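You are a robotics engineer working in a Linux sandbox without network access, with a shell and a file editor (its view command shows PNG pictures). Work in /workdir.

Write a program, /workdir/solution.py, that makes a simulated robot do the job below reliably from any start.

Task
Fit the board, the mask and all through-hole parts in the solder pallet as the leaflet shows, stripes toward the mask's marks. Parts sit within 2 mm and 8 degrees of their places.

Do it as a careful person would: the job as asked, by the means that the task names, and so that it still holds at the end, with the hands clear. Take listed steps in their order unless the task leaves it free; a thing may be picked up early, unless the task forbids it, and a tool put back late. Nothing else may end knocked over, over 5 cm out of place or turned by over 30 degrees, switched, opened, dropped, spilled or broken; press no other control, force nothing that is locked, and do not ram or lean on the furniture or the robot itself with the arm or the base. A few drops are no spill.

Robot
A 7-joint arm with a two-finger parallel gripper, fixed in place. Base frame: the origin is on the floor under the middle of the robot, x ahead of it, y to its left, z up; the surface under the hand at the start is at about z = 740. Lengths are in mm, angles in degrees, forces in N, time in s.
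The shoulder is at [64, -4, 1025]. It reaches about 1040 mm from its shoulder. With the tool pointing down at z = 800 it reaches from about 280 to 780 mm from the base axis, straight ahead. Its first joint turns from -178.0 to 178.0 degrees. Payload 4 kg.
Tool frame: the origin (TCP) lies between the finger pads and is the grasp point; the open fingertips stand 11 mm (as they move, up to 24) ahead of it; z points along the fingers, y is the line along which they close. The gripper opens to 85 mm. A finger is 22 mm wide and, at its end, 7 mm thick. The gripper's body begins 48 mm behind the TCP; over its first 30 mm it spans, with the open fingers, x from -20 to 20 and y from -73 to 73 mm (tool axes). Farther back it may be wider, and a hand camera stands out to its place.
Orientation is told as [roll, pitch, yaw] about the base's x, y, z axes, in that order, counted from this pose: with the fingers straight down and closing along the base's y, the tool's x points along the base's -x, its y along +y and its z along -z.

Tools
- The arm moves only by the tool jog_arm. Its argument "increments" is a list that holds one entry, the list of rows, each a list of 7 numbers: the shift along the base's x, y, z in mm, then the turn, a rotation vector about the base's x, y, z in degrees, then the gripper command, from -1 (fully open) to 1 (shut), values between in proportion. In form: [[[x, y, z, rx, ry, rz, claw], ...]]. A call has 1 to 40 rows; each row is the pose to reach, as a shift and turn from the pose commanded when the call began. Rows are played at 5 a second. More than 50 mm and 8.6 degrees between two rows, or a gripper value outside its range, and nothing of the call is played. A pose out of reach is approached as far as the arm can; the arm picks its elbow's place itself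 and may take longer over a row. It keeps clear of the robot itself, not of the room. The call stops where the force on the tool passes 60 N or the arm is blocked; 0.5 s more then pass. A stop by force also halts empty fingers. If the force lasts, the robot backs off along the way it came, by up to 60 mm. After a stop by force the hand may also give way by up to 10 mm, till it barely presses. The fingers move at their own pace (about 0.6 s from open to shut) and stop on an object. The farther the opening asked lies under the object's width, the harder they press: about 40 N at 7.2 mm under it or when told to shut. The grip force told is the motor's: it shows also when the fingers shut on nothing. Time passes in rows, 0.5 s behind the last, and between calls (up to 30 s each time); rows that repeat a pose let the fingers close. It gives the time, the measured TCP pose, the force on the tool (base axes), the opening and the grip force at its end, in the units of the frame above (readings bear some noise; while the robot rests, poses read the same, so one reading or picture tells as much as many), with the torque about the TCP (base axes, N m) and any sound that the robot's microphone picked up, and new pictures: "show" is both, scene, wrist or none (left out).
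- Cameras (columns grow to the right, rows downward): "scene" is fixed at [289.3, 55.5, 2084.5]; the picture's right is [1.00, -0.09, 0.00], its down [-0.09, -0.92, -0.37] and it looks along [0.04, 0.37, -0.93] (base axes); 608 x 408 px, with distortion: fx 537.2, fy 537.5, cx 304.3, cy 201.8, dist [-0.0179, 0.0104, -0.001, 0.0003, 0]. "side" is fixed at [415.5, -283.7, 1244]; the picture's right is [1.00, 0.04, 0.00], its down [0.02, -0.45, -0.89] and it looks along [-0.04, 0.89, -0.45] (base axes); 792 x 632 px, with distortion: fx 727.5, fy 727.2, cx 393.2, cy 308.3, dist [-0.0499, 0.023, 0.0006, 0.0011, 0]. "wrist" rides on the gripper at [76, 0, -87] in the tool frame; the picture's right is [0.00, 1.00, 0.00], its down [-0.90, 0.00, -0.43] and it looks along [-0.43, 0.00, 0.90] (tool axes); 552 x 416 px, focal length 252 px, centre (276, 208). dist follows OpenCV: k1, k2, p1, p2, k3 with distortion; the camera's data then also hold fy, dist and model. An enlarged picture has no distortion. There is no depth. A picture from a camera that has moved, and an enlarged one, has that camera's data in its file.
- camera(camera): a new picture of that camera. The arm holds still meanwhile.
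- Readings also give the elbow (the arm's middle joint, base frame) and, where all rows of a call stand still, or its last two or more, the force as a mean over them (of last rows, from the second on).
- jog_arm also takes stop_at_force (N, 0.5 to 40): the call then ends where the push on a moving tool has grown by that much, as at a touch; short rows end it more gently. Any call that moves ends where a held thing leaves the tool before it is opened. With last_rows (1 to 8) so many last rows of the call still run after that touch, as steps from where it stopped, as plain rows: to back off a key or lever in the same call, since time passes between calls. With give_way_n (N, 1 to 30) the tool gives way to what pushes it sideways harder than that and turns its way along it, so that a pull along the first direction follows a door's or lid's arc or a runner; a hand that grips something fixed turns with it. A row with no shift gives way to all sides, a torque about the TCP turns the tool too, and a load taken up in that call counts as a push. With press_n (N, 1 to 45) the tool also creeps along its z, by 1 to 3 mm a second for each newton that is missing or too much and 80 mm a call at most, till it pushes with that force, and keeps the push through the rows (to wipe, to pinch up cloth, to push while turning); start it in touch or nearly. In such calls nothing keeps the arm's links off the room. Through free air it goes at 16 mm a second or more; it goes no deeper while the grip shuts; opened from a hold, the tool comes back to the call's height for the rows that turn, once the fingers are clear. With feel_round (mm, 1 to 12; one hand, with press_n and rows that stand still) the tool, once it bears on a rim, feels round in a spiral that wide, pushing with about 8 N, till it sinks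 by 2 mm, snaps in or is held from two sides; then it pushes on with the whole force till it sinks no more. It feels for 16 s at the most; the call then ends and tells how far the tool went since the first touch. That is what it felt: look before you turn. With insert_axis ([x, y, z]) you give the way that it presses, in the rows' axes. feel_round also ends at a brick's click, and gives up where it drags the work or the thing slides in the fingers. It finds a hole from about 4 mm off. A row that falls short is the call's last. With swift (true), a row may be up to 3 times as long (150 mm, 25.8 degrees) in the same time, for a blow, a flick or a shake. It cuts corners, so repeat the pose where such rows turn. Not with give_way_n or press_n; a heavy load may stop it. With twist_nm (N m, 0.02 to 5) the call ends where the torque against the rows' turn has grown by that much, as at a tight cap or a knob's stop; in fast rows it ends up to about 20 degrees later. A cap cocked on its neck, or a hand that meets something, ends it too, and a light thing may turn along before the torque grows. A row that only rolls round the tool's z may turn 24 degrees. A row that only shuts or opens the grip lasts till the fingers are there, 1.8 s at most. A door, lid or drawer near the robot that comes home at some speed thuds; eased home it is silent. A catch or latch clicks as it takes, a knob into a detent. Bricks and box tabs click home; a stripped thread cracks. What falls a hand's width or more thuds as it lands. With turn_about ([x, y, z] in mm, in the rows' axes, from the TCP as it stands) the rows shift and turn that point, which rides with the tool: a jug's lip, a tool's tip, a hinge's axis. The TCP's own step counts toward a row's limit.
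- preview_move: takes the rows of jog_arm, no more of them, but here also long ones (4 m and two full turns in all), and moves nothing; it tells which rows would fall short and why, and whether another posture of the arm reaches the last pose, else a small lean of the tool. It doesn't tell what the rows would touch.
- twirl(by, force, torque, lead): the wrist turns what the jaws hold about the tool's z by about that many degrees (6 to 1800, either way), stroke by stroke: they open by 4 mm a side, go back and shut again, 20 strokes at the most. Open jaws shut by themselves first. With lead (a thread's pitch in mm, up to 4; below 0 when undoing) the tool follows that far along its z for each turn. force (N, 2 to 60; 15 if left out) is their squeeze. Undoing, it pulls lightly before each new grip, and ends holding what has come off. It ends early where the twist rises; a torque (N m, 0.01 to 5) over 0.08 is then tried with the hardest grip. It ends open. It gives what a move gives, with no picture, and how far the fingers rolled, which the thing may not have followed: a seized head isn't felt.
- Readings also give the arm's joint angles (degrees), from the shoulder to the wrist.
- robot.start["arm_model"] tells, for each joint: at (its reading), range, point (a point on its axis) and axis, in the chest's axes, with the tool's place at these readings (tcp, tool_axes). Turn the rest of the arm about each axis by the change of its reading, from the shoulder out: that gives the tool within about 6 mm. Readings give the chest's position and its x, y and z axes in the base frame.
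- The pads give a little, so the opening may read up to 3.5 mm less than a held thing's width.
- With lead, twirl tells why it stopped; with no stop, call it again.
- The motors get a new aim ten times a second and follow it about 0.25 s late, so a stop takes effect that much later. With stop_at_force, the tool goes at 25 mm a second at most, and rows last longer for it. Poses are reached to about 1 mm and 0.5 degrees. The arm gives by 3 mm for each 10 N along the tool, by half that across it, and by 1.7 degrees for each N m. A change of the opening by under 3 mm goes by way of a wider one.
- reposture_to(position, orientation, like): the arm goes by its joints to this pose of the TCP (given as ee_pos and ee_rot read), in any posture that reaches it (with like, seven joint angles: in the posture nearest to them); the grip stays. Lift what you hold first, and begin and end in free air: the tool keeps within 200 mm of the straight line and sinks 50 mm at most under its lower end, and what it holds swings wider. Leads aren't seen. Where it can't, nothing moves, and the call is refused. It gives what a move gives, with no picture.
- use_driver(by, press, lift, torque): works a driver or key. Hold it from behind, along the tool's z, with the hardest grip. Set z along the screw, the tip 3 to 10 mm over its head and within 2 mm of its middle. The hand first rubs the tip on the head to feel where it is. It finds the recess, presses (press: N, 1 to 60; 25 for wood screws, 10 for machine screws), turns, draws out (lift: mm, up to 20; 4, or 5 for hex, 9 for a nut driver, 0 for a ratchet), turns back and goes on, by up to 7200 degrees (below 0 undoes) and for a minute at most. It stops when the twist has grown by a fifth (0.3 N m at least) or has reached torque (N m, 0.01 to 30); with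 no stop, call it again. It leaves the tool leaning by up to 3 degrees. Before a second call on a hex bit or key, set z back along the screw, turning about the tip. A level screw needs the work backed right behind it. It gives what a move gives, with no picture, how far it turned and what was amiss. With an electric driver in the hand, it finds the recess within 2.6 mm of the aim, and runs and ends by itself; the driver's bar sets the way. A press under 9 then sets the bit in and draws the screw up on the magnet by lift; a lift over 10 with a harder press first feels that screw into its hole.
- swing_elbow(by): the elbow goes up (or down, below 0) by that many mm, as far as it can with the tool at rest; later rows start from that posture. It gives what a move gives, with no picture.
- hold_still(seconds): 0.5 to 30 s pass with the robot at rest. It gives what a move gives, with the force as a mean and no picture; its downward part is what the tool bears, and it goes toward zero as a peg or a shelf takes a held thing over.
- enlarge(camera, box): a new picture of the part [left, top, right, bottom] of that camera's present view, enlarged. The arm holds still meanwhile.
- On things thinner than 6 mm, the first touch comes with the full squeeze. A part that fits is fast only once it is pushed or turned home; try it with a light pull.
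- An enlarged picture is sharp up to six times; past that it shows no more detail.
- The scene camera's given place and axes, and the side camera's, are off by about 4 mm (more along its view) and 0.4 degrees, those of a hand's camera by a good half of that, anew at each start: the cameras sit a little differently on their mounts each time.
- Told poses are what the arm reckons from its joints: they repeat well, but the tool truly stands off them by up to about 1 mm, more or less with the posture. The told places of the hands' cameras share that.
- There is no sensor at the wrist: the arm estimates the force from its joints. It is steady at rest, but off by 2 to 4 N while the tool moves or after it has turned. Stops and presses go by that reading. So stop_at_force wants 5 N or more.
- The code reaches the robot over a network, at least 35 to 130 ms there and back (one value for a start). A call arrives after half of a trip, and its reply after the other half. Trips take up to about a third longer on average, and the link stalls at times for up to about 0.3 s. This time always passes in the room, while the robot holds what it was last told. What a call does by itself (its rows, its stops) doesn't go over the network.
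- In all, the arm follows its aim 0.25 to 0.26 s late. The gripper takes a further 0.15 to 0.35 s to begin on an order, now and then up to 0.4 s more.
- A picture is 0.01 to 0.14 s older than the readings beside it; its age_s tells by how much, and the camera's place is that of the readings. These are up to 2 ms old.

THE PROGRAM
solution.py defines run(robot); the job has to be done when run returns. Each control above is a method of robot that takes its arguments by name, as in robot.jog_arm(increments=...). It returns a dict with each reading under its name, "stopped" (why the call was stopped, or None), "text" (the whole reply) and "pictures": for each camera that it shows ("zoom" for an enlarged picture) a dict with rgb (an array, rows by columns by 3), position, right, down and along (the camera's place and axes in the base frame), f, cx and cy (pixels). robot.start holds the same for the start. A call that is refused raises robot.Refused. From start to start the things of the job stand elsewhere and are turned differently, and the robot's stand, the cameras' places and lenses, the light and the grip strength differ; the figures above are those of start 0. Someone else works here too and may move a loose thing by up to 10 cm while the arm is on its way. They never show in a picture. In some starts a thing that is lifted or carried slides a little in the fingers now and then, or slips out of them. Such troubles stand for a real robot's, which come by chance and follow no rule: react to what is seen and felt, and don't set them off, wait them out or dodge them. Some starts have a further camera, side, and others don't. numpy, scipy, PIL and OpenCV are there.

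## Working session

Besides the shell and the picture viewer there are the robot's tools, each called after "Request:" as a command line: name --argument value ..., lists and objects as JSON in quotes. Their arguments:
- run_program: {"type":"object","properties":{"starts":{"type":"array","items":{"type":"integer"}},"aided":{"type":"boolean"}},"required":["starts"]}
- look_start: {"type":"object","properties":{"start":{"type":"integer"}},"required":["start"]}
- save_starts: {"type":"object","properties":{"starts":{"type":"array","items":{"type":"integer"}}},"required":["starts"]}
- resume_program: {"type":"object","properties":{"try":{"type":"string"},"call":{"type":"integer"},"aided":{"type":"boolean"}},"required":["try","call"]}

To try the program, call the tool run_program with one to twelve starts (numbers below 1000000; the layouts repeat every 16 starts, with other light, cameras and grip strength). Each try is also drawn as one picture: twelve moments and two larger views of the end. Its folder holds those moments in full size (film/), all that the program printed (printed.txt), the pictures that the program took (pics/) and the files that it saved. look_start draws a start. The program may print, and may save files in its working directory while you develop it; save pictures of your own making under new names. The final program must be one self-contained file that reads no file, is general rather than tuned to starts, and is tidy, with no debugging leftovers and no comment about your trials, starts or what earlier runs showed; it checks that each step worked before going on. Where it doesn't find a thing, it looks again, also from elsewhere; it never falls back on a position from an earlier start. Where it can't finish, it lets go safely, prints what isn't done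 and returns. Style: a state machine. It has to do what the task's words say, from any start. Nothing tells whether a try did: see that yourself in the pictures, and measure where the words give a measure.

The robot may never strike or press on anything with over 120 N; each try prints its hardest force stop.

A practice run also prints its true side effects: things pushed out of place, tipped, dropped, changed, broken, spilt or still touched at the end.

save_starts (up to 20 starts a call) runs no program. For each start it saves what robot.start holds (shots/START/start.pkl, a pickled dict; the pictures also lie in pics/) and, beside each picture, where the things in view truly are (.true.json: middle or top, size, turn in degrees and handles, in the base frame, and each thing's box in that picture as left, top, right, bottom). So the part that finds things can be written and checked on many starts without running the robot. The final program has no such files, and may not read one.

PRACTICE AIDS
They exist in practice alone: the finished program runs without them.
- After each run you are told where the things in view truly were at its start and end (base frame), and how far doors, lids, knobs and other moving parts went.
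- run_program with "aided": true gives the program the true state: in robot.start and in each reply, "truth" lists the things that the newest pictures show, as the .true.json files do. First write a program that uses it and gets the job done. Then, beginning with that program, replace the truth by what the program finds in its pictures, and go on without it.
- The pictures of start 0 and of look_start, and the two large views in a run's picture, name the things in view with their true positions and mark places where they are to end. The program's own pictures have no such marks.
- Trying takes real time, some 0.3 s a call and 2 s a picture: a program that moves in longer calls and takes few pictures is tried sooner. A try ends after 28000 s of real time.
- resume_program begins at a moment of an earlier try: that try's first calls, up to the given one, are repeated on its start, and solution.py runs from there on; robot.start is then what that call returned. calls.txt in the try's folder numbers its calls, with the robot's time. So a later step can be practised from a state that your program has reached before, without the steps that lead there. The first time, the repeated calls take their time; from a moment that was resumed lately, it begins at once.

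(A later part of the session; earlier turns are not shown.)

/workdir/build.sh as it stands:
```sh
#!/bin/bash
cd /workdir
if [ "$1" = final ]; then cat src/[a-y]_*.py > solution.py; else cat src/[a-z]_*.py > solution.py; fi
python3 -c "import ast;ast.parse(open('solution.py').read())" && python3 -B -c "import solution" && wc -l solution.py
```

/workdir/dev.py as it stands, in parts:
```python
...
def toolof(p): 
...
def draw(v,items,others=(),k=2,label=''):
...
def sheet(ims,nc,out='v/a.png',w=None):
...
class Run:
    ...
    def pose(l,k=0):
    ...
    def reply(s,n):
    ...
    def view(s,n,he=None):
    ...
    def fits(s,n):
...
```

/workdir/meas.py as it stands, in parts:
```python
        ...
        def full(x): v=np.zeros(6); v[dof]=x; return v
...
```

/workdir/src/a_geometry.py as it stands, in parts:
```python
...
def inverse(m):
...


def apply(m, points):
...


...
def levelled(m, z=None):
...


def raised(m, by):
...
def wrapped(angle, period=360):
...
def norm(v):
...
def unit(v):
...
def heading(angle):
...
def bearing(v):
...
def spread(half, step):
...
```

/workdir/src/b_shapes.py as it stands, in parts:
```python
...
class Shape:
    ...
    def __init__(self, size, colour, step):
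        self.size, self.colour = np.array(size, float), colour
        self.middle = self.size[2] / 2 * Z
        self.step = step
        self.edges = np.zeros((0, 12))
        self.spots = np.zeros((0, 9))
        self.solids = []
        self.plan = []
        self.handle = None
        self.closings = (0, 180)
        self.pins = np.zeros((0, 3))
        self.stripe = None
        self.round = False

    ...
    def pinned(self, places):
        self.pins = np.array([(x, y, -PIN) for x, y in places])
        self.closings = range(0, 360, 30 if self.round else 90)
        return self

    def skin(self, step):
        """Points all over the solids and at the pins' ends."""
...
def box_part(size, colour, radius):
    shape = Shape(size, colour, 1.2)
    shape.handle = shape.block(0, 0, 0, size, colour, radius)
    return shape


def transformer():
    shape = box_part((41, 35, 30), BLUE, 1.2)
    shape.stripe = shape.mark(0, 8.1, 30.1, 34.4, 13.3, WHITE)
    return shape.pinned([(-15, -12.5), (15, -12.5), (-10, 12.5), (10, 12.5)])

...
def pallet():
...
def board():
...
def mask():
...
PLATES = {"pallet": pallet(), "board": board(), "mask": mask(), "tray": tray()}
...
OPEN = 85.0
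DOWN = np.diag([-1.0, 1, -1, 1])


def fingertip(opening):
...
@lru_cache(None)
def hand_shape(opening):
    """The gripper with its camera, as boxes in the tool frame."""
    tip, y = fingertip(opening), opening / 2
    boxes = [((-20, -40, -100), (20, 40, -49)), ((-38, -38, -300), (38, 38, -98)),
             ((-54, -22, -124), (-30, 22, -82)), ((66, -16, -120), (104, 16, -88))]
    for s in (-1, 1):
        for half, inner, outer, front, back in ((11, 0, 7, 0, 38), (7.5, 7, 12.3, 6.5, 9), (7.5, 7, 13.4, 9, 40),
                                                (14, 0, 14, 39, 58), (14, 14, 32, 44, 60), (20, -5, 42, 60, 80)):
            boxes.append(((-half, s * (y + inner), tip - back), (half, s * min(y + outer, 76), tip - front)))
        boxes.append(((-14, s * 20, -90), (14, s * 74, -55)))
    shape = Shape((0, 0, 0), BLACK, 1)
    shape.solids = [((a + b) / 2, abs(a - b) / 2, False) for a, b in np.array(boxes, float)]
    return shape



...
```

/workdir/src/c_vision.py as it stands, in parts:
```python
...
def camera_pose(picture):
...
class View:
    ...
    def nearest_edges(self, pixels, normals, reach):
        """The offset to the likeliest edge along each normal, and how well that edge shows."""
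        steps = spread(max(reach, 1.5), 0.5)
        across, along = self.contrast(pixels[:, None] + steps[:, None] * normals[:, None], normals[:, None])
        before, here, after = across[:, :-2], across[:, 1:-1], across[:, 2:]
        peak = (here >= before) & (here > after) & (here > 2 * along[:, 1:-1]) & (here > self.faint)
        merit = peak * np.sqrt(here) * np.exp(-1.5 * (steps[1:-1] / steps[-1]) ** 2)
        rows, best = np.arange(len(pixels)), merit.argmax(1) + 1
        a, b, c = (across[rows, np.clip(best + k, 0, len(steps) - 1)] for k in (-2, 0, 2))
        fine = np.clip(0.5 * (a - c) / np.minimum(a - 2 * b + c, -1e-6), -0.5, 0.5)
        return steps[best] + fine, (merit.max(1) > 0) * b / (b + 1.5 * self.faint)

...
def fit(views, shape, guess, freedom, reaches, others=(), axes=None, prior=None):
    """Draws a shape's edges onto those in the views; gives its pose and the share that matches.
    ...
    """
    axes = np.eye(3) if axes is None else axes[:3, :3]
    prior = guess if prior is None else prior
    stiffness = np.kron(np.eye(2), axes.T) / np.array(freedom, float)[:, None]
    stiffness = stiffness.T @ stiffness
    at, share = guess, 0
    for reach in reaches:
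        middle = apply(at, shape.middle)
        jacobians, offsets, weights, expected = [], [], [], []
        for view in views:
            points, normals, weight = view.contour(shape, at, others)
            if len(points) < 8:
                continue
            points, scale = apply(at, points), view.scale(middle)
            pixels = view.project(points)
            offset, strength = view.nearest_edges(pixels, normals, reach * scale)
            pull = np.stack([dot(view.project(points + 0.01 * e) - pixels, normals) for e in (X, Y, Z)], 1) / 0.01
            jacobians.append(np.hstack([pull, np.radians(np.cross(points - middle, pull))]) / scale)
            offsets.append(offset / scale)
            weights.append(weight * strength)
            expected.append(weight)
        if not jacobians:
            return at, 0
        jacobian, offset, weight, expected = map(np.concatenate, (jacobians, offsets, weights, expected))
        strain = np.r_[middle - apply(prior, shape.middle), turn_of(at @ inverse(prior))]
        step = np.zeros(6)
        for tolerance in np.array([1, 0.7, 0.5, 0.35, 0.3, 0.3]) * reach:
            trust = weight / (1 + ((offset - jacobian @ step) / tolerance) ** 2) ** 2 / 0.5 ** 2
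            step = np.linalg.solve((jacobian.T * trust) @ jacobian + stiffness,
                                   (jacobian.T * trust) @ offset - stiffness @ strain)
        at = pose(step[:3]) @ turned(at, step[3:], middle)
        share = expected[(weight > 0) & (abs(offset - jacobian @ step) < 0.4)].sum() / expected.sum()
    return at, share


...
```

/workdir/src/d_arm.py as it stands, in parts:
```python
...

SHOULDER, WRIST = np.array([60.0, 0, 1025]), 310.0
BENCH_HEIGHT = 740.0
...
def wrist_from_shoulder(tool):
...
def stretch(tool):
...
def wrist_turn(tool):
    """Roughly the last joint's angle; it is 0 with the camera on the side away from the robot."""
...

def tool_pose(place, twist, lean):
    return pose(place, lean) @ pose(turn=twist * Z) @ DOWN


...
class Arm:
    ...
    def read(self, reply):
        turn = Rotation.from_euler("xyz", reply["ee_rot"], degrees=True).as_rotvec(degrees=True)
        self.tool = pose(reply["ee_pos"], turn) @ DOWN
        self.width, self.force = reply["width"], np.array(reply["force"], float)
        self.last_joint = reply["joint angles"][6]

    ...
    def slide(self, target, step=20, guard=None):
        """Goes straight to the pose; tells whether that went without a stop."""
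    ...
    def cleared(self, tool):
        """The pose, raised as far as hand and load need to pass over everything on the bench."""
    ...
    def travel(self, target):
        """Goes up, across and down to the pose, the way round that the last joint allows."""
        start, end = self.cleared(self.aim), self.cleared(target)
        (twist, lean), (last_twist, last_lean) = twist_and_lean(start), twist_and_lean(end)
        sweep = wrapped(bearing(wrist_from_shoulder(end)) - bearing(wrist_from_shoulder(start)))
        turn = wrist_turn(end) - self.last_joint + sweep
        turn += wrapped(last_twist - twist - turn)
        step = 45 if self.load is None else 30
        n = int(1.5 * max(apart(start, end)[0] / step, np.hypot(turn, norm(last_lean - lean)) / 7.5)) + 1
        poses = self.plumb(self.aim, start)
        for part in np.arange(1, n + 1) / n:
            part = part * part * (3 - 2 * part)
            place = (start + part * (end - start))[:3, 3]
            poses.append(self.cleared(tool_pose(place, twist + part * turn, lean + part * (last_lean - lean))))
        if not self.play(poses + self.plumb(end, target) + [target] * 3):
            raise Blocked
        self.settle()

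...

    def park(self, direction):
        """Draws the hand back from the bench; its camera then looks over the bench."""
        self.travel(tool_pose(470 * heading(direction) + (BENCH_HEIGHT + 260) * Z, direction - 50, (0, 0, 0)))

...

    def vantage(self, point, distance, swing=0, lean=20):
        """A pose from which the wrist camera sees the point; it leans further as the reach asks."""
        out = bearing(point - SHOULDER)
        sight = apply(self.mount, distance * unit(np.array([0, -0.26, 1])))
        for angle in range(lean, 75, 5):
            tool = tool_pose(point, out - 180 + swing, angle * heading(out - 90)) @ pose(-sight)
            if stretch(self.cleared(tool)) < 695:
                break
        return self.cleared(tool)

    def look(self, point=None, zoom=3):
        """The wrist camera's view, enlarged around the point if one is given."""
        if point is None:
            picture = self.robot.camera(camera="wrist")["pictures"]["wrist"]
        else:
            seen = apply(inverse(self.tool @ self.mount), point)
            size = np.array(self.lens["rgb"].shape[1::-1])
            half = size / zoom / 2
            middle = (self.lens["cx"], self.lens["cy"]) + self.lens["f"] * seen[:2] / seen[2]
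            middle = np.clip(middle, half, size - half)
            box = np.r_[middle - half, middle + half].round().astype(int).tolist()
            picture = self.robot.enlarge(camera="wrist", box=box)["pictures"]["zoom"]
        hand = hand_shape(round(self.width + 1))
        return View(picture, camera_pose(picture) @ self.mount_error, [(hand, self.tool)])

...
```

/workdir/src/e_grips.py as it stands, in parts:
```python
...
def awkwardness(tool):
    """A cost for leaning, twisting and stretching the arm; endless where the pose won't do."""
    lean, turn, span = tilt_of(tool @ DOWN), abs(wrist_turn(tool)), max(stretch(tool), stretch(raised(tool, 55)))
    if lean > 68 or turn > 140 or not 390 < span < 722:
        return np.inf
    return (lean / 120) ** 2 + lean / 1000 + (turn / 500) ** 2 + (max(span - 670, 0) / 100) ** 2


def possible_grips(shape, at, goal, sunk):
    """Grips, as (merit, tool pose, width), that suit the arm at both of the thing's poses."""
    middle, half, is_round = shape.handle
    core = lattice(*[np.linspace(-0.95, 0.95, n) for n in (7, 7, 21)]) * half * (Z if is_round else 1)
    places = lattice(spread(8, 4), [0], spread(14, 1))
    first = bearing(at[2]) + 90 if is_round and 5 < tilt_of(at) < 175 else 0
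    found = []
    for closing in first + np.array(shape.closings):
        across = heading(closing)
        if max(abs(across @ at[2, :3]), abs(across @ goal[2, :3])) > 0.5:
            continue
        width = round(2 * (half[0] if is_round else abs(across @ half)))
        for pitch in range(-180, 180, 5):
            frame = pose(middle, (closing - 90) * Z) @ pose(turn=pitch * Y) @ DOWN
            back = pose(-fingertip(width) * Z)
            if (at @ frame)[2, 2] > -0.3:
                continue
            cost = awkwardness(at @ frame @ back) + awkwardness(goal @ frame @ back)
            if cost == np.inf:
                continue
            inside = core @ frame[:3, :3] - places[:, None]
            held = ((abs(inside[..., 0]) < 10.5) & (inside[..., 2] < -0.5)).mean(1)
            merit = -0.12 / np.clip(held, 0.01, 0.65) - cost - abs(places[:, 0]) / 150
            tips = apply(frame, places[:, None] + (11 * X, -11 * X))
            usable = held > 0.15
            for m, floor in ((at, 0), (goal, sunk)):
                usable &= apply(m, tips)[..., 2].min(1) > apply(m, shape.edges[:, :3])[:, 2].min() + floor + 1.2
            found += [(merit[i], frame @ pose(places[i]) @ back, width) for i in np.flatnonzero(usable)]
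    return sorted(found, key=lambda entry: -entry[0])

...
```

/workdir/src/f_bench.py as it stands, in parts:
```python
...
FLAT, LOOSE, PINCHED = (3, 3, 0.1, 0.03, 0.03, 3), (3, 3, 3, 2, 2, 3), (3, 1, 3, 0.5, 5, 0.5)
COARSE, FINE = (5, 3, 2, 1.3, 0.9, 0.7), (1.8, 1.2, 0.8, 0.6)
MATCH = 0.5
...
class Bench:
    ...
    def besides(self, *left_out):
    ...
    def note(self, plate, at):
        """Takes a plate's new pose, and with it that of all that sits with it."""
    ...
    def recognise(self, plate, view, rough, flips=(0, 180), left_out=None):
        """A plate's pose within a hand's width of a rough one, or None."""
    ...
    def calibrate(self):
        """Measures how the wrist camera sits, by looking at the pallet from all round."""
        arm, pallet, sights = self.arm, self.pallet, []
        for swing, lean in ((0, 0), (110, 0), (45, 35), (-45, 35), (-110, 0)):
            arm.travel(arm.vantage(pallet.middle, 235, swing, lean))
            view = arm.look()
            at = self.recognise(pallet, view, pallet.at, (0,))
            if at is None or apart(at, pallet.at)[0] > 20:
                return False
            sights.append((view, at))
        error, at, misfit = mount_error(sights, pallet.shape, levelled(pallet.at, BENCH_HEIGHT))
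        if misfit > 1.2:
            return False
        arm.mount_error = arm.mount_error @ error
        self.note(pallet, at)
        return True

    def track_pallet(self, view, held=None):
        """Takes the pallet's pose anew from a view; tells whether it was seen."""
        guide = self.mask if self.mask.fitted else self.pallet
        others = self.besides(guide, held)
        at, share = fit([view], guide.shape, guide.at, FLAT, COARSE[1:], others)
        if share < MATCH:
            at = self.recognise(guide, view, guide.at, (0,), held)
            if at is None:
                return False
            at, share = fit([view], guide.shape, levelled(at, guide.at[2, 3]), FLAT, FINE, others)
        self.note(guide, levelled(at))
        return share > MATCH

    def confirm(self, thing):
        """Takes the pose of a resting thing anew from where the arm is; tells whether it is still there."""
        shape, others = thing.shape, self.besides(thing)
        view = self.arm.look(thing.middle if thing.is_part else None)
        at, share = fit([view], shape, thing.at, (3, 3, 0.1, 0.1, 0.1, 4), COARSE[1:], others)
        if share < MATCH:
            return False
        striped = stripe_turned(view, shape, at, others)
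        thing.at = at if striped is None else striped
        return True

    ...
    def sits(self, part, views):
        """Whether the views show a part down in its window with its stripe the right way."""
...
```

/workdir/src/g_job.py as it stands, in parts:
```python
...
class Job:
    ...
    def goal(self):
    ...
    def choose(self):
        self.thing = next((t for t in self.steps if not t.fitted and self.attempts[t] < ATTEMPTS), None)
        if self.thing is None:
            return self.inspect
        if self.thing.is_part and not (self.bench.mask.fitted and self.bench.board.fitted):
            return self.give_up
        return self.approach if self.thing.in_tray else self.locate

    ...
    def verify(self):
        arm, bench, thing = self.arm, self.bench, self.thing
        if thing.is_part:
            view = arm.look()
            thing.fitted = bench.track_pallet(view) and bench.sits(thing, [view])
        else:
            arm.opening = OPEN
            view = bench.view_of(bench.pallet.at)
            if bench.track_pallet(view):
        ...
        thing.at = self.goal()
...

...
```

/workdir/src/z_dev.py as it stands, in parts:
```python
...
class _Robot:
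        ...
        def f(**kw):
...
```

View /workdir/v/a.png

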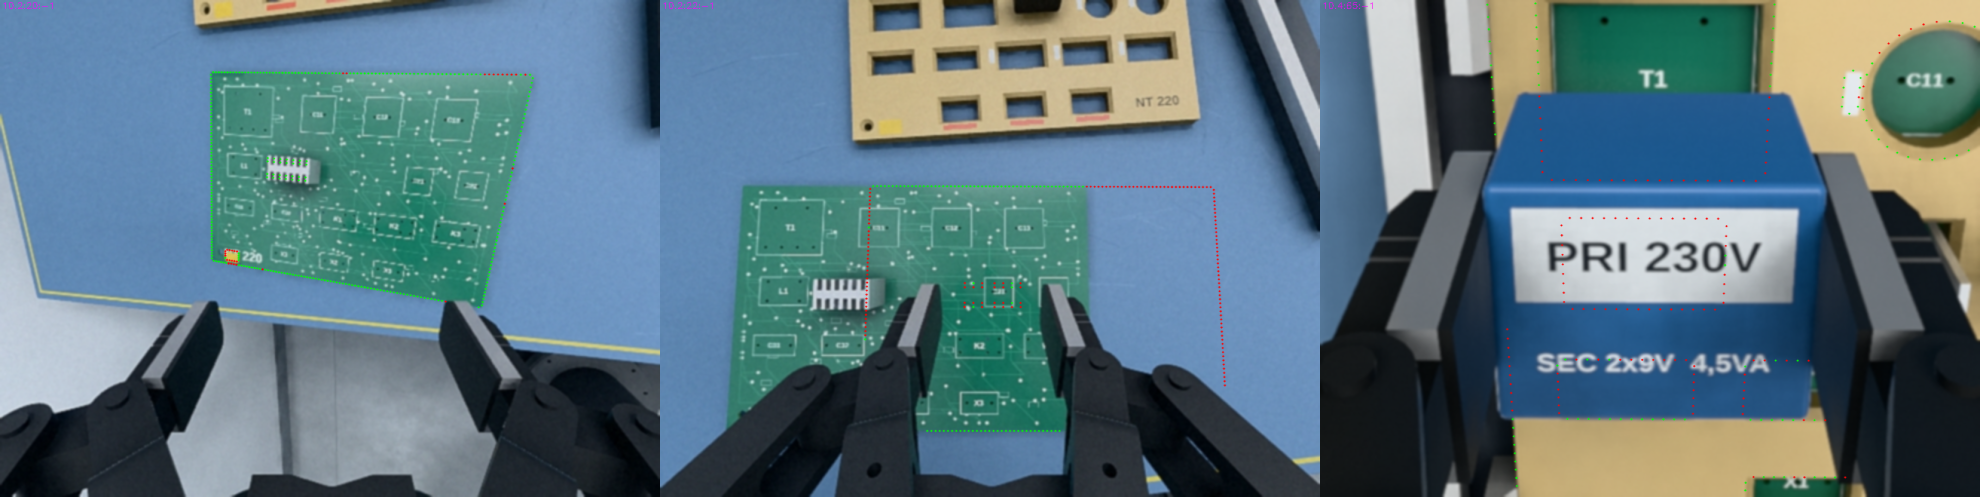

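```bash
cd /workdir && python3 - <<'E'
from dev import *
r=Run('10.4'); f=r.fits(65); v=r.view(64)
a=draw(v,[f[-1]],[f[1]])
b=cv2.resize(cv2.imread('start0/pics/000_side.png'),(1104,832))
sheet([a,b],2,w=1000)
for k,lo,hi in (('10.4',36,60),('10.2',40,59),('8',36,58)):
    r=Run(k); print(k)
    for n,(kk,kw,x) in enumerate(r.rec):
        if 'ee_pos' in x and lo<=n<=hi and len(kw['increments'][0])>9: print(n,x['ee_pos'],x['ee_rot'],x['joint angles'])
E
```

```text
10.4
38 [158.9, 778.1, 858.4] [-13.8, 20.9, -132.7] [90.3, 58.9, 20.1, 51.9, -22.6, 47.1, -21.6]
42 [195.0, 844.4, 774.5] [0.0, 44.9, -134.7] [104.2, 79.2, 45.3, 41.8, -11.7, 35.7, -51.7]
46 [255.2, 514.5, 831.3] [-0.1, 45.0, -131.7] [108.2, 43.8, 37.4, 125.5, -5.0, -20.3, -34.1]
51 [298.6, 563.3, 787.0] [0.1, 45.1, -131.4] [98.5, 52.1, 31.9, 114.8, -3.2, -20.6, -34.4]
57 [497.5, 470.3, 821.3] [-0.2, 5.1, -121.6] [42.3, 53.8, -8.8, 64.2, 7.0, 57.5, 7.6]
59 [498.5, 470.1, 783.2] [-0.2, 5.1, -121.6] [42.4, 56.7, -8.5, 65.6, 7.4, 53.2, 7.5]
10.2
41 [145.6, 794.8, 860.9] [-16.9, 19.0, -140.9] [93.5, 61.8, 27.9, 47.0, -30.3, 50.8, -28.4]
43 [179.8, 852.9, 820.6] [0.1, 44.9, -137.4] [104.7, 78.8, 51.0, 33.5, -15.7, 46.6, -53.2]
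45 [180.6, 853.3, 774.5] [0.1, 44.9, -137.4] [104.9, 83.2, 53.5, 33.1, -18.7, 44.2, -54.6]
49 [320.9, 569.5, 830.9] [-0.4, 45.0, -124.0] [82.9, 43.1, 18.7, 114.1, 1.0, -19.4, -19.0]
54 [357.3, 624.2, 787.5] [-0.2, 43.4, -123.8] [77.5, 52.0, 14.9, 99.9, 2.3, -13.2, -19.0]
8
39 [134.6, 797.9, 859.9] [-14.5, 20.5, -132.7] [92.7, 62.1, 24.2, 45.4, -26.6, 51.3, -23.2]
43 [169.8, 859.9, 775.6] [-0.2, 45.0, -129.7] [105.0, 79.4, 45.5, 41.0, -15.2, 33.8, -46.1]
47 [308.7, 594.6, 831.7] [-0.3, 45.1, -139.6] [104.8, 51.0, 39.7, 105.2, -13.3, -3.6, -32.6]
51 [358.1, 635.9, 787.9] [0.0, 45.1, -139.6] [95.9, 58.7, 35.1, 94.0, -13.0, -2.7, -31.9]
57 [562.8, 453.0, 822.3] [0.0, 24.8, -158.9] [58.1, 49.4, 20.6, 81.7, -10.1, 28.4, -18.4]
```

View /workdir/v/a.png

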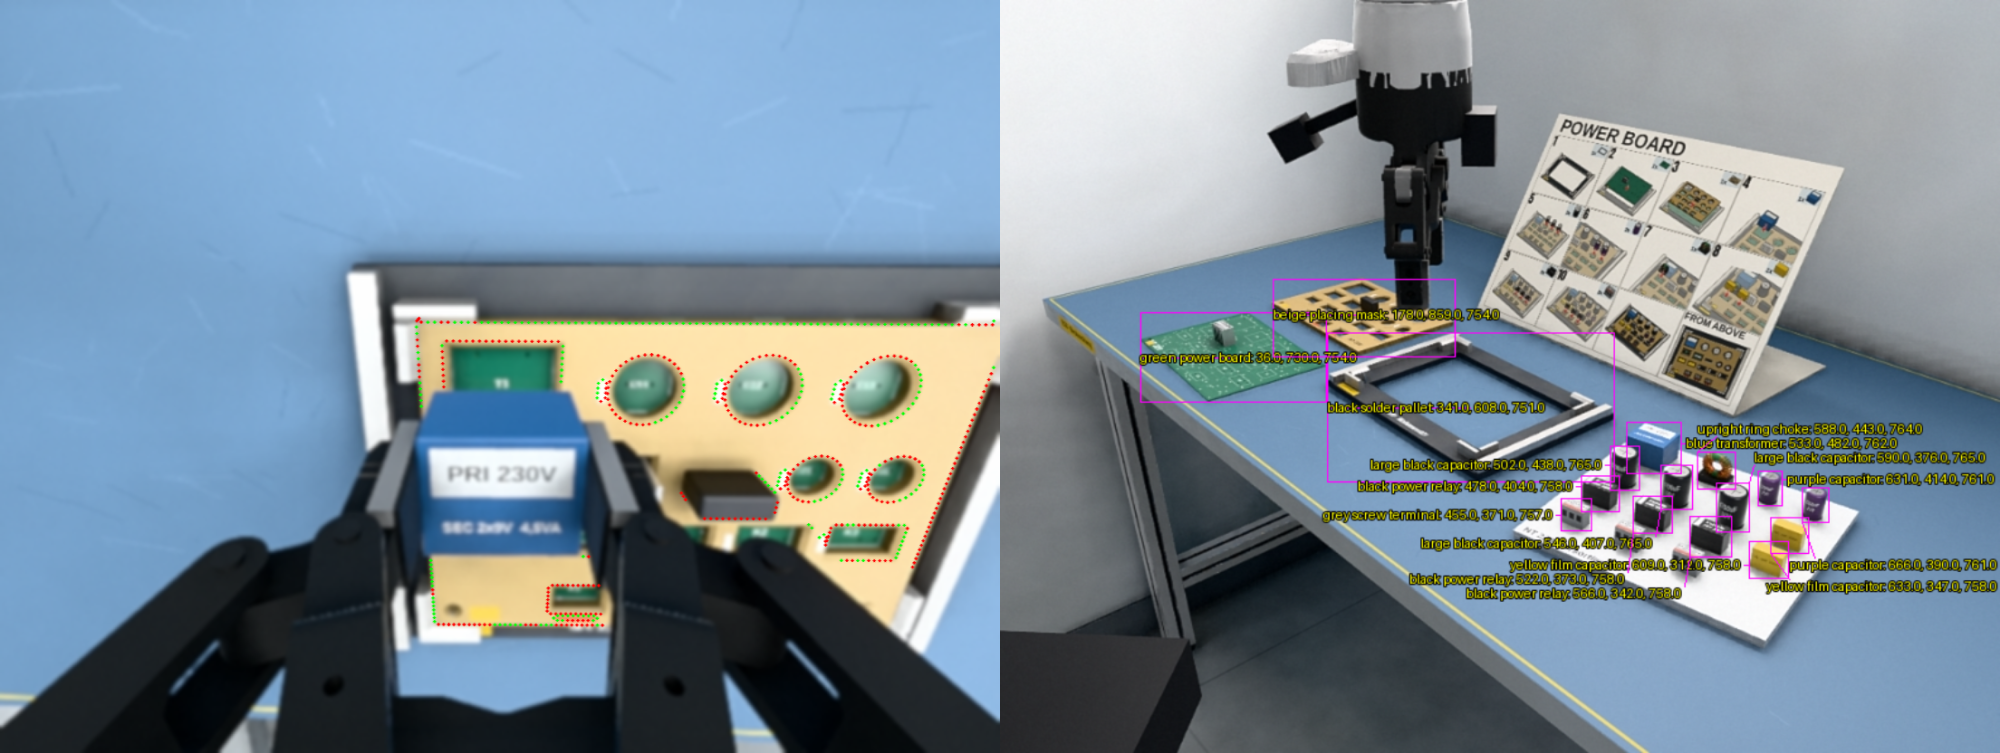

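```bash
cd /workdir && python3 - <<'E'
from dev import *
sh=PLATES['board']; at=pose((-11.5,801,740.3),-51.5*Z); P=pose((348.7,632.8,739.8),-33.8*Z); goal=P@pose(10*Z)
middle=sh.handle[0]
for closing in (0,90,180,270):
    for pitch in range(-70,75,10):
        frame=pose(middle,(closing-90)*Z)@pose(turn=pitch*Y)@DOWN@pose(-22*Z)
        a,g=at@frame,goal@frame
        if stretch(a)<740: print(closing,pitch,[round(x) for x in (stretch(a),stretch(raised(a,55)),wrist_turn(a),stretch(g),stretch(raised(g,55)),wrist_turn(g))])
print(sh.closings)
E
```

```text
0 50 [732, 730, -74, 466, 463, -18]
0 60 [730, 724, -77, 442, 434, -20]
0 70 [734, 724, -79, 434, 419, -21]
90 30 [702, 705, 40, 695, 700, 92]
90 40 [666, 667, 43, 698, 700, 96]
90 50 [639, 636, 45, 705, 703, 99]
90 60 [622, 615, 47, 715, 710, 102]
90 70 [617, 605, 49, 729, 720, 104]
180 -70 [734, 724, 101, 434, 419, 159]
180 -60 [730, 724, 103, 442, 434, 160]
180 -50 [732, 730, 106, 466, 463, 162]
270 -70 [617, 605, -131, 729, 720, -76]
270 -60 [622, 615, -133, 715, 710, -78]
270 -50 [639, 636, -135, 705, 703, -81]
270 -40 [666, 667, -137, 698, 700, -84]
270 -30 [702, 705, -140, 695, 700, -88]
(0, 180)
```

```bash
cd /workdir && cat > ed.py <<'E'
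import glob
def F(f): return glob.glob(f'/workdir/src/{f}_*.py')[0]
def sub(f,a,b):
    f=F(f); s=open(f).read(); assert s.count(a)==1,(f,a,s.count(a)); open(f,'w').write(s.replace(a,b))
def cut(f,a,b,new):
    f=F(f); s=open(f).read(); assert s.count(a)==1,(f,a,s.count(a)); i=s.index(a); j=s.index(b,i+1) if b else len(s); open(f,'w').write(s[:i]+new+s[j:])
E
python3 - <<'E'
from ed import *
sub('b','''def hand_shape(opening):
    """The gripper with its camera, as boxes in the tool frame."""''','''def hand_shape(opening, *extras):
    """The gripper as boxes in the tool frame."""''')
sub('b','''    boxes = [((-20, -40, -100), (20, 40, -49)), ((-38, -38, -300), (38, 38, -98)),
             ((-54, -22, -124), (-30, 22, -82)), ((66, -16, -120), (104, 16, -88))]''','''    boxes = [((-20, -40, -100), (20, 40, -49)), ((-38, -38, -300), (38, 38, -98)),
             ((-54, -22, -124), (-30, 22, -82)), *extras]''')
sub('b','''    return shape



@lru_cache(None)
def hand_skin(opening):
    return hand_shape(opening).skin(3.5)''','''    return shape


@lru_cache(None)
def hand_skin(opening):
    return hand_shape(opening, CAMERA_BODY).skin(3.5)''')
sub('b','''DOWN = np.diag([-1.0, 1, -1, 1])
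''','''DOWN = np.diag([-1.0, 1, -1, 1])
CAMERA_BODY = ((66, -16, -120), (104, 16, -88))
''')
sub('b','''        self.closings = (0, 180)
''','')
sub('b','''        self.closings = range(0, 360, 30 if self.round else 90)
''','')
sub('e','first + np.array(shape.closings):','first + np.arange(0, 360, 30 if is_round else 90):')
sub('e','''            if cost == np.inf:
                continue
''','''            if cost == np.inf:
                continue
            cost += abs(middle @ heading(closing + 90)) / 100
''')
sub('e','''    return (lean / 120) ** 2 + lean / 1000 + (turn / 500) ** 2 + (max(span - 670, 0) / 100) ** 2''','''    strains = lean / 120, turn / 500, max(span - 670, 0) / 100, max(15 - wrist_bend(tool), 0) / 70
    return lean / 1000 + norm(strains) ** 2''')
sub('d','''def tool_pose(place''','''def wrist_bend(tool):
    """How far the tool is bent down from the forearm's line; near 0 the wrist may flip over."""
    wrist, span = wrist_from_shoulder(tool), stretch(tool)
    fold = np.arccos(np.clip((span ** 2 + FOREARM ** 2 - UPPER_ARM ** 2) / (2 * span * FOREARM), -1, 1))
    dip = np.arctan2(-tool[2, 2], tool[:3, 2] @ heading(bearing(wrist)))
    return np.degrees(dip - fold + np.arcsin(wrist[2] / span))


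def tool_pose(place''')
sub('d','SHOULDER, WRIST = np.array([60.0, 0, 1025]), 310.0','SHOULDER = np.array([60.0, 0, 1025])\nUPPER_ARM, FOREARM, WRIST = 421.0, 314.0, 310.0')
sub('d','self.last_joint = reply["joint angles"][6]','self.joints = reply["joint angles"]')
sub('d','''        start, end = self.cleared(self.aim), self.cleared(target)
''','''        if abs(self.joints[4]) > 100 or abs(self.joints[2]) > 80:
            self.unwind()
        start, end = self.cleared(self.aim), self.cleared(target)
''')
sub('d','self.last_joint + sweep','self.joints[6] + sweep')
sub('d','''    def park(self, direction):''','''    def unwind(self):
        """Rises and takes the arm back to its usual posture, with the elbow up."""
        direction = bearing(self.tool[:3, 3] - SHOULDER)
        self.slide(self.cleared(self.aim), 8)
        self.slide(pose(100 * Z - 40 * heading(direction)) @ self.aim)
        place = SHOULDER + 420 * heading(direction)
        self.read(self.robot.reposture_to(position=place.tolist(), orientation=[0, 0, wrapped(direction - 180)],
                                          like=[direction, 18, 0, 90, 0, 72, 0]))
        self.aim, self.free_moves = self.tool, 1

    def park(self, direction):''')
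cut('d','    def vantage(','    def look(','''    def vantage(self, point, distance, swing=0, lean=20, sideways=0):
        """A pose from which the wrist camera sees the point, leaning outward as suits the arm."""
        out = bearing(point - SHOULDER)
        sight = apply(self.mount, distance * unit(np.array([0, -0.26, 1])))
        for angle in sorted(range(-30, 75, 5), key=lambda angle: abs(angle - lean)):
            tool = tool_pose(point, out - 180 + swing, angle * heading(out - 90) + sideways * heading(out))
            tool = self.cleared(tool @ pose(-sight))
            if stretch(tool) < 695 and wrist_bend(tool) > 15:
                break
        return tool

''')
sub('f','''        for swing, lean in ((0, 0), (110, 0), (45, 35), (-45, 35), (-110, 0)):
            arm.travel(arm.vantage(pallet.middle, 235, swing, lean))''','''        for swing, lean, sideways in ((0, 0, 0), (100, 0, 0), (40, 20, -25), (-40, 20, 25), (-100, 0, 0)):
            arm.travel(arm.vantage(pallet.middle, 235, swing, lean, sideways))''')
# fit: tolerances follow the pixel size
sub('c','''        jacobians, offsets, weights, expected = [], [], [], []''','''        jacobians, offsets, weights, expected, slacks = [], [], [], [], []''')
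sub('c','''            expected.append(weight)
        if not''','''            expected.append(weight)
            slacks.append(np.full(len(points), 0.28 + 0.7 / scale))
        if not''')
sub('c','''        jacobian, offset, weight, expected = map(np.concatenate, (jacobians, offsets, weights, expected))''','''        jacobian, offset, weight, expected, slack = map(np.concatenate, (jacobians, offsets, weights, expected, slacks))''')
sub('c','''            trust = weight / (1 + ((offset - jacobian @ step) / tolerance) ** 2) ** 2 / 0.5 ** 2''','''            misfit = (offset - jacobian @ step) / np.maximum(tolerance, 0.6 * slack)
            trust = weight / (1 + misfit ** 2) ** 2 / (1.25 * slack) ** 2''')
sub('c','abs(offset - jacobian @ step) < 0.4)','abs(offset - jacobian @ step) < slack)')
sub('c','steps = spread(max(reach, 1.5), 0.5)','steps = spread(max(reach, 2.5), 0.5)')
cut('f','    def track_pallet(','    def confirm(','''    def track_pallet(self, view, held=None):
        """Takes the pallet's pose anew from a view and a closer one; tells whether it was seen."""
        guide = self.mask if self.mask.fitted else self.pallet
        others = self.besides(guide, held)
        at, share = fit([view], guide.shape, guide.at, FLAT, COARSE[1:], others)
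        if share < MATCH:
            at = self.recognise(guide, view, guide.at, (0,), held)
            if at is None:
                return False
        close = self.arm.look(at[:3, 3], 2)
        close.screens = view.screens
        at, share = fit([view, close], guide.shape, levelled(at, guide.at[2, 3]), FLAT, FINE, others)
        self.note(guide, levelled(at))
        return share > MATCH

''')
sub('g','''        if self.thing.is_part and not (self.bench.mask.fitted and self.bench.board.fitted):
            return self.give_up''','''        if not all(plate.fitted for plate in self.steps[:min(2, self.steps.index(self.thing))]):
            return self.give_up''')
sub('g','bench.sits(thing, [view])','bench.sits(thing, [arm.look(thing.middle)])')
E
python3 - <<'E'
from dev import *
class A(Arm):
    def __init__(s): s.load=None; r=Run('8').reply(0); s.read(r); s.mount=inverse(s.tool)@camera_pose(r['pictures']['wrist'])
a=A()
for p in ((296,578,745),(369,650,745)):
  for sw,l,sd in ((0, 0, 0), (100, 0, 0), (40, 20, -25),(40, 20, 25), (-40, 20, 25), (-100, 0, 0)):
    t=a.vantage(np.array(p,float),235,sw,l,sd); e=(t@a.mount)[:3,3]-p; o=bearing(np.array(p)-SHOULDER); print(sw,l,sd,t[:3,3],round(stretch(t)),round(wrist_bend(t)),round(wrist_turn(t)),'eye',e@heading(o),e@heading(o+90),e[2])
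r=Run('10.4')
for n in (2,5,10,12,16,46): x=r.rec[n][2]; print(round(wrist_bend(toolof(x))),x['joint angles'][5])
E
./build.sh
```

```text
0 0 0 [283.63 549.56 888.99] 618 68 0 eye 44.79637702728406 0.45249228089056454 230.69044162245905
100 0 0 [326.15 570.75 888.99] 653 74 103 eye -8.224427143267732 44.03724494334231 230.69044162245905
40 20 -25 [231.59 526.65 867.1 ] 492 33 19 eye -42.23291705056788 124.46378069999797 194.8079772783001
40 20 25 [339.72 485.6  851.05] 504 35 64 eye -46.557082670781064 -71.58661710663395 218.9355939641024
-40 20 25 [305.51 497.3  867.85] 492 33 -20 eye -41.73716675666933 -123.87797551705208 195.28762401371637
-100 0 0 [270.14 595.12 888.99] 655 74 -103 eye -7.333191330469431 -44.194393863312236 230.69044162245905
0 0 0 [349.72 611.07 885.74] 671 72 0 eye 24.519916503908533 0.4524922808905622 233.71685635695405
100 0 0 [387.93 618.43 887.62] 668 66 103 eye -48.15845440769348 44.03724494334222 225.75757866982485
40 20 -25 [301.81 602.34 867.1 ] 580 43 23 eye -42.23291705056781 124.46378069999793 194.8079772783001
40 20 25 [407.47 555.3  851.05] 591 44 60 eye -46.55708267078106 -71.58661710663388 218.9355939641024
-40 20 25 [373.97 568.89 867.85] 581 43 -23 eye -41.737166756669275 -123.87797551705201 195.28762401371637
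-100 0 0 [333.37 645.88 887.86] 669 66 -103 eye -47.2807584694876 -44.19439386331226 225.91234014458882
27 27.6
69 69.0
-9 -9.2
-9 -10.1
21 22.1
-23 -20.3
1477 solution.py
```

Request:
run_program --starts '[2,3,4,5,6,7]' --aided true

```text
start 2: the program ran to its end; ended at 98 s after 51 calls; force stops 0; side effects: none; picture: runs/011_start2/film.png
truly, at the start (base frame, mm): black solder pallet middle [349.0, 633.0, 751.0], turned -34.0 degrees; green power board middle [38.0, 737.0, 754.0], turned -52.0 degrees; beige placing mask middle [175.0, 864.0, 754.0], turned -48.0 degrees; blue transformer middle [553.0, 512.0, 762.0], turned -49.0 degrees; large black capacitor middle [513.0, 476.0, 765.0], turned -49.0 degrees; large black capacitor middle [549.0, 436.0, 765.0], turned -49.0 degrees; large black capacitor middle [584.0, 395.0, 765.0], turned -49.0 degrees; purple capacitor middle [633.0, 422.0, 761.0], turned -49.0 degrees; purple capacitor middle [661.0, 391.0, 761.0], turned -49.0 degrees; upright ring choke middle [598.0, 461.0, 764.0], turned -49.0 degrees; yellow film capacitor middle [619.0, 356.0, 758.0], turned -49.0 degrees; yellow film capacitor middle [587.0, 329.0, 758.0], turned -49.0 degrees; black power relay middle [481.0, 449.0, 758.0], turned -49.0 degrees; black power relay middle [517.0, 408.0, 758.0], turned -49.0 degrees; black power relay middle [553.0, 368.0, 758.0], turned -49.0 degrees; grey screw terminal middle [451.0, 422.0, 757.0], turned -49.0 degrees
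truly, at the end (base frame, mm): black solder pallet middle [349.0, 633.0, 751.0], turned -34.0 degrees; green power board middle [244.0, 622.0, 775.0], turned -39.0 degrees; beige placing mask middle [175.0, 864.0, 754.0], turned -48.0 degrees; blue transformer middle [553.0, 512.0, 762.0], turned -49.0 degrees; large black capacitor middle [513.0, 476.0, 765.0], turned -49.0 degrees; large black capacitor middle [549.0, 436.0, 765.0], turned -49.0 degrees; large black capacitor middle [584.0, 395.0, 765.0], turned -49.0 degrees; purple capacitor middle [633.0, 422.0, 761.0], turned -49.0 degrees; purple capacitor middle [661.0, 391.0, 761.0], turned -49.0 degrees; upright ring choke middle [598.0, 461.0, 764.0], turned -49.0 degrees; yellow film capacitor middle [619.0, 356.0, 758.0], turned -49.0 degrees; yellow film capacitor middle [587.0, 329.0, 758.0], turned -49.0 degrees; black power relay middle [481.0, 449.0, 758.0], turned -49.0 degrees; black power relay middle [517.0, 408.0, 758.0], turned -49.0 degrees; black power relay middle [553.0, 368.0, 758.0], turned -49.0 degrees; grey screw terminal middle [451.0, 422.0, 757.0], turned -49.0 degrees
Not fitted: board, mask, transformer, large capacitor, large capacitor, large capacitor, purple capacitor, purple capacitor, ring choke, film capacitor, film capacitor, relay, relay, relay, screw terminal, screw terminal, screw terminal
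0 locat appro grasp carry after locat searc
1 give_
calls 51 t 97.7 real 102 cpu 9

start 3: the program ran to its end; ended at 555 s after 354 calls; force stops 0; side effects: none; picture: runs/011_start3/film.png
truly, at the start (base frame, mm): black solder pallet middle [323.0, 596.0, 751.0], turned -42.0 degrees; green power board middle [29.0, 721.0, 754.0], turned -49.0 degrees; beige placing mask middle [168.0, 859.0, 754.0], turned -40.0 degrees; blue transformer middle [509.0, 466.0, 762.0], turned -36.0 degrees; large black capacitor middle [477.0, 422.0, 765.0], turned -36.0 degrees; large black capacitor middle [521.0, 391.0, 765.0], turned -36.0 degrees; large black capacitor middle [565.0, 359.0, 765.0], turned -36.0 degrees; purple capacitor middle [606.0, 396.0, 761.0], turned -36.0 degrees; purple capacitor middle [641.0, 372.0, 761.0], turned -36.0 degrees; upright ring choke middle [564.0, 427.0, 764.0], turned -36.0 degrees; yellow film capacitor middle [608.0, 329.0, 758.0], turned -36.0 degrees; yellow film capacitor middle [583.0, 295.0, 758.0], turned -36.0 degrees; black power relay middle [453.0, 388.0, 758.0], turned -36.0 degrees; black power relay middle [497.0, 357.0, 758.0], turned -36.0 degrees; black power relay middle [541.0, 325.0, 758.0], turned -36.0 degrees; grey screw terminal middle [430.0, 355.0, 757.0], turned -36.0 degrees
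truly, at the end (base frame, mm): black solder pallet middle [323.0, 595.0, 751.0], turned -42.0 degrees; green power board middle [323.0, 595.0, 764.0], turned -42.0 degrees; beige placing mask middle [323.0, 595.0, 766.0], turned -42.0 degrees; blue transformer middle [298.0, 683.0, 765.0], turned -42.0 degrees; large black capacitor middle [339.0, 646.0, 768.0], turned -42.0 degrees; large black capacitor middle [373.0, 615.0, 768.0], turned -42.0 degrees; large black capacitor middle [408.0, 584.0, 768.0], turned -42.0 degrees; purple capacitor middle [369.0, 565.0, 764.0], turned -42.0 degrees; purple capacitor middle [394.0, 542.0, 764.0], turned -42.0 degrees; upright ring choke middle [269.0, 655.0, 767.0], turned -42.0 degrees; yellow film capacitor middle [244.0, 633.0, 761.0], turned -42.0 degrees; yellow film capacitor middle [275.0, 605.0, 761.0], turned -42.0 degrees; black power relay middle [306.0, 577.0, 761.0], turned -42.0 degrees; black power relay middle [369.0, 521.0, 761.0], turned -42.0 degrees; black power relay middle [338.0, 548.0, 761.0], turned -42.0 degrees; grey screw terminal middle [252.0, 579.0, 760.0], turned -42.0 degrees
All is fitted.
8 appro grasp carry align inser coax relea verif
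9 appro grasp carry align inser coax relea verif
calls 354 t 554.4 real 658 cpu 20

start 4: the program ran to its end; ended at 568 s after 360 calls; force stops 0; side effects: none; picture: runs/011_start4/film.png
truly, at the start (base frame, mm): black solder pallet middle [296.0, 578.0, 751.0], turned -41.0 degrees; green power board middle [44.0, 738.0, 754.0], turned -31.0 degrees; beige placing mask middle [194.0, 859.0, 754.0], turned -45.0 degrees; blue transformer middle [498.0, 467.0, 762.0], turned -32.0 degrees; large black capacitor middle [470.0, 421.0, 765.0], turned -32.0 degrees; large black capacitor middle [516.0, 393.0, 765.0], turned -32.0 degrees; large black capacitor middle [562.0, 365.0, 765.0], turned -32.0 degrees; purple capacitor middle [600.0, 404.0, 761.0], turned -32.0 degrees; purple capacitor middle [636.0, 382.0, 761.0], turned -32.0 degrees; upright ring choke middle [556.0, 432.0, 764.0], turned -32.0 degrees; yellow film capacitor middle [606.0, 338.0, 758.0], turned -32.0 degrees; yellow film capacitor middle [584.0, 302.0, 758.0], turned -32.0 degrees; black power relay middle [448.0, 386.0, 758.0], turned -32.0 degrees; black power relay middle [494.0, 357.0, 758.0], turned -32.0 degrees; black power relay middle [540.0, 329.0, 758.0], turned -32.0 degrees; grey screw terminal middle [427.0, 352.0, 757.0], turned -32.0 degrees
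truly, at the end (base frame, mm): black solder pallet middle [297.0, 578.0, 751.0], turned -41.0 degrees; green power board middle [297.0, 578.0, 764.0], turned -41.0 degrees; beige placing mask middle [296.0, 578.0, 766.0], turned -41.0 degrees; blue transformer middle [270.0, 666.0, 765.0], turned -41.0 degrees; large black capacitor middle [312.0, 629.0, 768.0], turned -41.0 degrees; large black capacitor middle [346.0, 599.0, 768.0], turned -41.0 degrees; large black capacitor middle [381.0, 568.0, 768.0], turned -41.0 degrees; purple capacitor middle [343.0, 548.0, 764.0], turned -41.0 degrees; purple capacitor middle [368.0, 526.0, 764.0], turned -41.0 degrees; upright ring choke middle [242.0, 637.0, 767.0], turned -41.0 degrees; yellow film capacitor middle [217.0, 615.0, 761.0], turned -41.0 degrees; yellow film capacitor middle [248.0, 587.0, 761.0], turned -42.0 degrees; black power relay middle [280.0, 560.0, 761.0], turned -41.0 degrees; black power relay middle [343.0, 504.0, 761.0], turned -41.0 degrees; black power relay middle [311.0, 532.0, 761.0], turned -41.0 degrees; grey screw terminal middle [225.0, 562.0, 760.0], turned -41.0 degrees
All is fitted.
0 locat appro locat appro grasp carry align inser relea verif
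10 appro grasp carry align inser coax relea verif
12 appro grasp carry align inser coax relea verif
calls 360 t 567.3 real 632 cpu 21

start 5: the program ran to its end; ended at 578 s after 370 calls; force stops 0; side effects: none; picture: runs/011_start5/film.png
truly, at the start (base frame, mm): black solder pallet middle [306.0, 584.0, 751.0], turned -45.0 degrees; green power board middle [42.0, 719.0, 754.0], turned -52.0 degrees; beige placing mask middle [160.0, 871.0, 754.0], turned -45.0 degrees; blue transformer middle [545.0, 499.0, 762.0], turned -24.0 degrees; large black capacitor middle [523.0, 449.0, 765.0], turned -24.0 degrees; large black capacitor middle [572.0, 427.0, 765.0], turned -24.0 degrees; large black capacitor middle [622.0, 405.0, 765.0], turned -24.0 degrees; purple capacitor middle [655.0, 449.0, 761.0], turned -24.0 degrees; purple capacitor middle [693.0, 432.0, 761.0], turned -24.0 degrees; upright ring choke middle [607.0, 471.0, 764.0], turned -24.0 degrees; yellow film capacitor middle [669.0, 384.0, 758.0], turned -24.0 degrees; yellow film capacitor middle [652.0, 345.0, 758.0], turned -24.0 degrees; black power relay middle [506.0, 411.0, 758.0], turned -24.0 degrees; black power relay middle [555.0, 389.0, 758.0], turned -24.0 degrees; black power relay middle [604.0, 367.0, 758.0], turned -24.0 degrees; grey screw terminal middle [489.0, 375.0, 757.0], turned -24.0 degrees
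truly, at the end (base frame, mm): black solder pallet middle [306.0, 584.0, 751.0], turned -45.0 degrees; green power board middle [306.0, 584.0, 764.0], turned -45.0 degrees; beige placing mask middle [307.0, 584.0, 766.0], turned -45.0 degrees; blue transformer middle [285.0, 673.0, 765.0], turned -45.0 degrees; large black capacitor middle [325.0, 633.0, 768.0], turned -45.0 degrees; large black capacitor middle [357.0, 601.0, 768.0], turned -45.0 degrees; large black capacitor middle [390.0, 568.0, 768.0], turned -45.0 degrees; purple capacitor middle [350.0, 551.0, 764.0], turned -45.0 degrees; purple capacitor middle [374.0, 527.0, 764.0], turned -45.0 degrees; upright ring choke middle [255.0, 646.0, 767.0], turned -45.0 degrees; yellow film capacitor middle [229.0, 626.0, 761.0], turned -45.0 degrees; yellow film capacitor middle [259.0, 596.0, 761.0], turned -45.0 degrees; black power relay middle [289.0, 566.0, 761.0], turned -45.0 degrees; black power relay middle [348.0, 507.0, 761.0], turned -45.0 degrees; black power relay middle [318.0, 537.0, 761.0], turned -45.0 degrees; grey screw terminal middle [235.0, 572.0, 760.0], turned -45.0 degrees
Not fitted: ring choke
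8 appro grasp carry align inser relea verif locat searc
9 appro grasp carry align inser coax relea verif
16 appro grasp carry align inser coax relea verif
calls 370 t 578.0 real 704 cpu 20

start 6: the program ran to its end; ended at 515 s after 351 calls; force stops 0; side effects: none; picture: runs/011_start6/film.png
truly, at the start (base frame, mm): black solder pallet middle [353.0, 620.0, 751.0], turned -43.0 degrees; green power board middle [27.0, 719.0, 754.0], turned -49.0 degrees; beige placing mask middle [189.0, 860.0, 754.0], turned -33.0 degrees; blue transformer middle [510.0, 452.0, 762.0], turned -58.0 degrees; large black capacitor middle [464.0, 424.0, 765.0], turned -58.0 degrees; large black capacitor middle [493.0, 378.0, 765.0], turned -58.0 degrees; large black capacitor middle [522.0, 332.0, 765.0], turned -58.0 degrees; purple capacitor middle [574.0, 351.0, 761.0], turned -58.0 degrees; purple capacitor middle [596.0, 315.0, 761.0], turned -58.0 degrees; upright ring choke middle [546.0, 395.0, 764.0], turned -58.0 degrees; yellow film capacitor middle [549.0, 288.0, 758.0], turned -58.0 degrees; yellow film capacitor middle [513.0, 266.0, 758.0], turned -58.0 degrees; black power relay middle [429.0, 401.0, 758.0], turned -58.0 degrees; black power relay middle [457.0, 356.0, 758.0], turned -58.0 degrees; black power relay middle [486.0, 310.0, 758.0], turned -58.0 degrees; grey screw terminal middle [395.0, 380.0, 757.0], turned -58.0 degrees
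truly, at the end (base frame, mm): black solder pallet middle [353.0, 621.0, 751.0], turned -43.0 degrees; green power board middle [353.0, 621.0, 764.0], turned -43.0 degrees; beige placing mask middle [353.0, 621.0, 766.0], turned -43.0 degrees; blue transformer middle [329.0, 709.0, 765.0], turned -43.0 degrees; large black capacitor middle [370.0, 671.0, 768.0], turned -43.0 degrees; large black capacitor middle [404.0, 640.0, 768.0], turned -42.0 degrees; large black capacitor middle [437.0, 609.0, 768.0], turned -44.0 degrees; purple capacitor middle [616.0, 410.0, 756.0], turned -41.0 degrees; purple capacitor middle [423.0, 567.0, 764.0], turned -43.0 degrees; upright ring choke middle [301.0, 681.0, 767.0], turned -43.0 degrees; yellow film capacitor middle [275.0, 660.0, 761.0], turned -43.0 degrees; yellow film capacitor middle [306.0, 631.0, 761.0], turned -43.0 degrees; black power relay middle [336.0, 603.0, 761.0], turned -43.0 degrees; black power relay middle [398.0, 545.0, 761.0], turned -43.0 degrees; black power relay middle [367.0, 574.0, 761.0], turned -43.0 degrees; grey screw terminal middle [282.0, 606.0, 760.0], turned -43.0 degrees
Not fitted: purple capacitor
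6 appro grasp carry after locat searc
12 appro grasp carry align inser coax relea verif
calls 351 t 515.0 real 570 cpu 18

start 7: the program ran to its end; ended at 557 s after 357 calls; force stops 0; side effects: none; picture: runs/011_start7/film.png
truly, at the start (base frame, mm): black solder pallet middle [339.0, 627.0, 751.0], turned -55.0 degrees; green power board middle [40.0, 732.0, 754.0], turned -36.0 degrees; beige placing mask middle [170.0, 863.0, 754.0], turned -45.0 degrees; blue transformer middle [554.0, 500.0, 762.0], turned -52.0 degrees; large black capacitor middle [511.0, 467.0, 765.0], turned -52.0 degrees; large black capacitor middle [544.0, 424.0, 765.0], turned -52.0 degrees; large black capacitor middle [577.0, 382.0, 765.0], turned -52.0 degrees; purple capacitor middle [627.0, 405.0, 761.0], turned -52.0 degrees; purple capacitor middle [652.0, 372.0, 761.0], turned -52.0 degrees; upright ring choke middle [595.0, 446.0, 764.0], turned -52.0 degrees; yellow film capacitor middle [608.0, 340.0, 758.0], turned -52.0 degrees; yellow film capacitor middle [575.0, 315.0, 758.0], turned -52.0 degrees; black power relay middle [478.0, 442.0, 758.0], turned -52.0 degrees; black power relay middle [511.0, 399.0, 758.0], turned -52.0 degrees; black power relay middle [543.0, 356.0, 758.0], turned -52.0 degrees; grey screw terminal middle [446.0, 417.0, 757.0], turned -52.0 degrees
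truly, at the end (base frame, mm): black solder pallet middle [339.0, 627.0, 751.0], turned -55.0 degrees; green power board middle [339.0, 627.0, 764.0], turned -55.0 degrees; beige placing mask middle [339.0, 627.0, 766.0], turned -55.0 degrees; blue transformer middle [333.0, 718.0, 765.0], turned -55.0 degrees; large black capacitor middle [366.0, 672.0, 768.0], turned -54.0 degrees; large black capacitor middle [392.0, 635.0, 768.0], turned -55.0 degrees; large black capacitor middle [419.0, 597.0, 768.0], turned -54.0 degrees; purple capacitor middle [377.0, 587.0, 764.0], turned -54.0 degrees; purple capacitor middle [397.0, 560.0, 764.0], turned -55.0 degrees; upright ring choke middle [300.0, 697.0, 767.0], turned -55.0 degrees; yellow film capacitor middle [270.0, 681.0, 761.0], turned -55.0 degrees; yellow film capacitor middle [295.0, 647.0, 761.0], turned -55.0 degrees; black power relay middle [319.0, 612.0, 761.0], turned -55.0 degrees; black power relay middle [368.0, 544.0, 761.0], turned -55.0 degrees; black power relay middle [343.0, 578.0, 761.0], turned -55.0 degrees; grey screw terminal middle [267.0, 627.0, 760.0], turned -55.0 degrees
All is fitted.
0 locat appro grasp carry align inser coax carry align inser relea verif
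12 appro grasp carry align inser coax relea verif
15 appro grasp carry align inser coax relea verif
16 appro grasp carry align inser coax relea verif
calls 357 t 557.3 real 677 cpu 23
```

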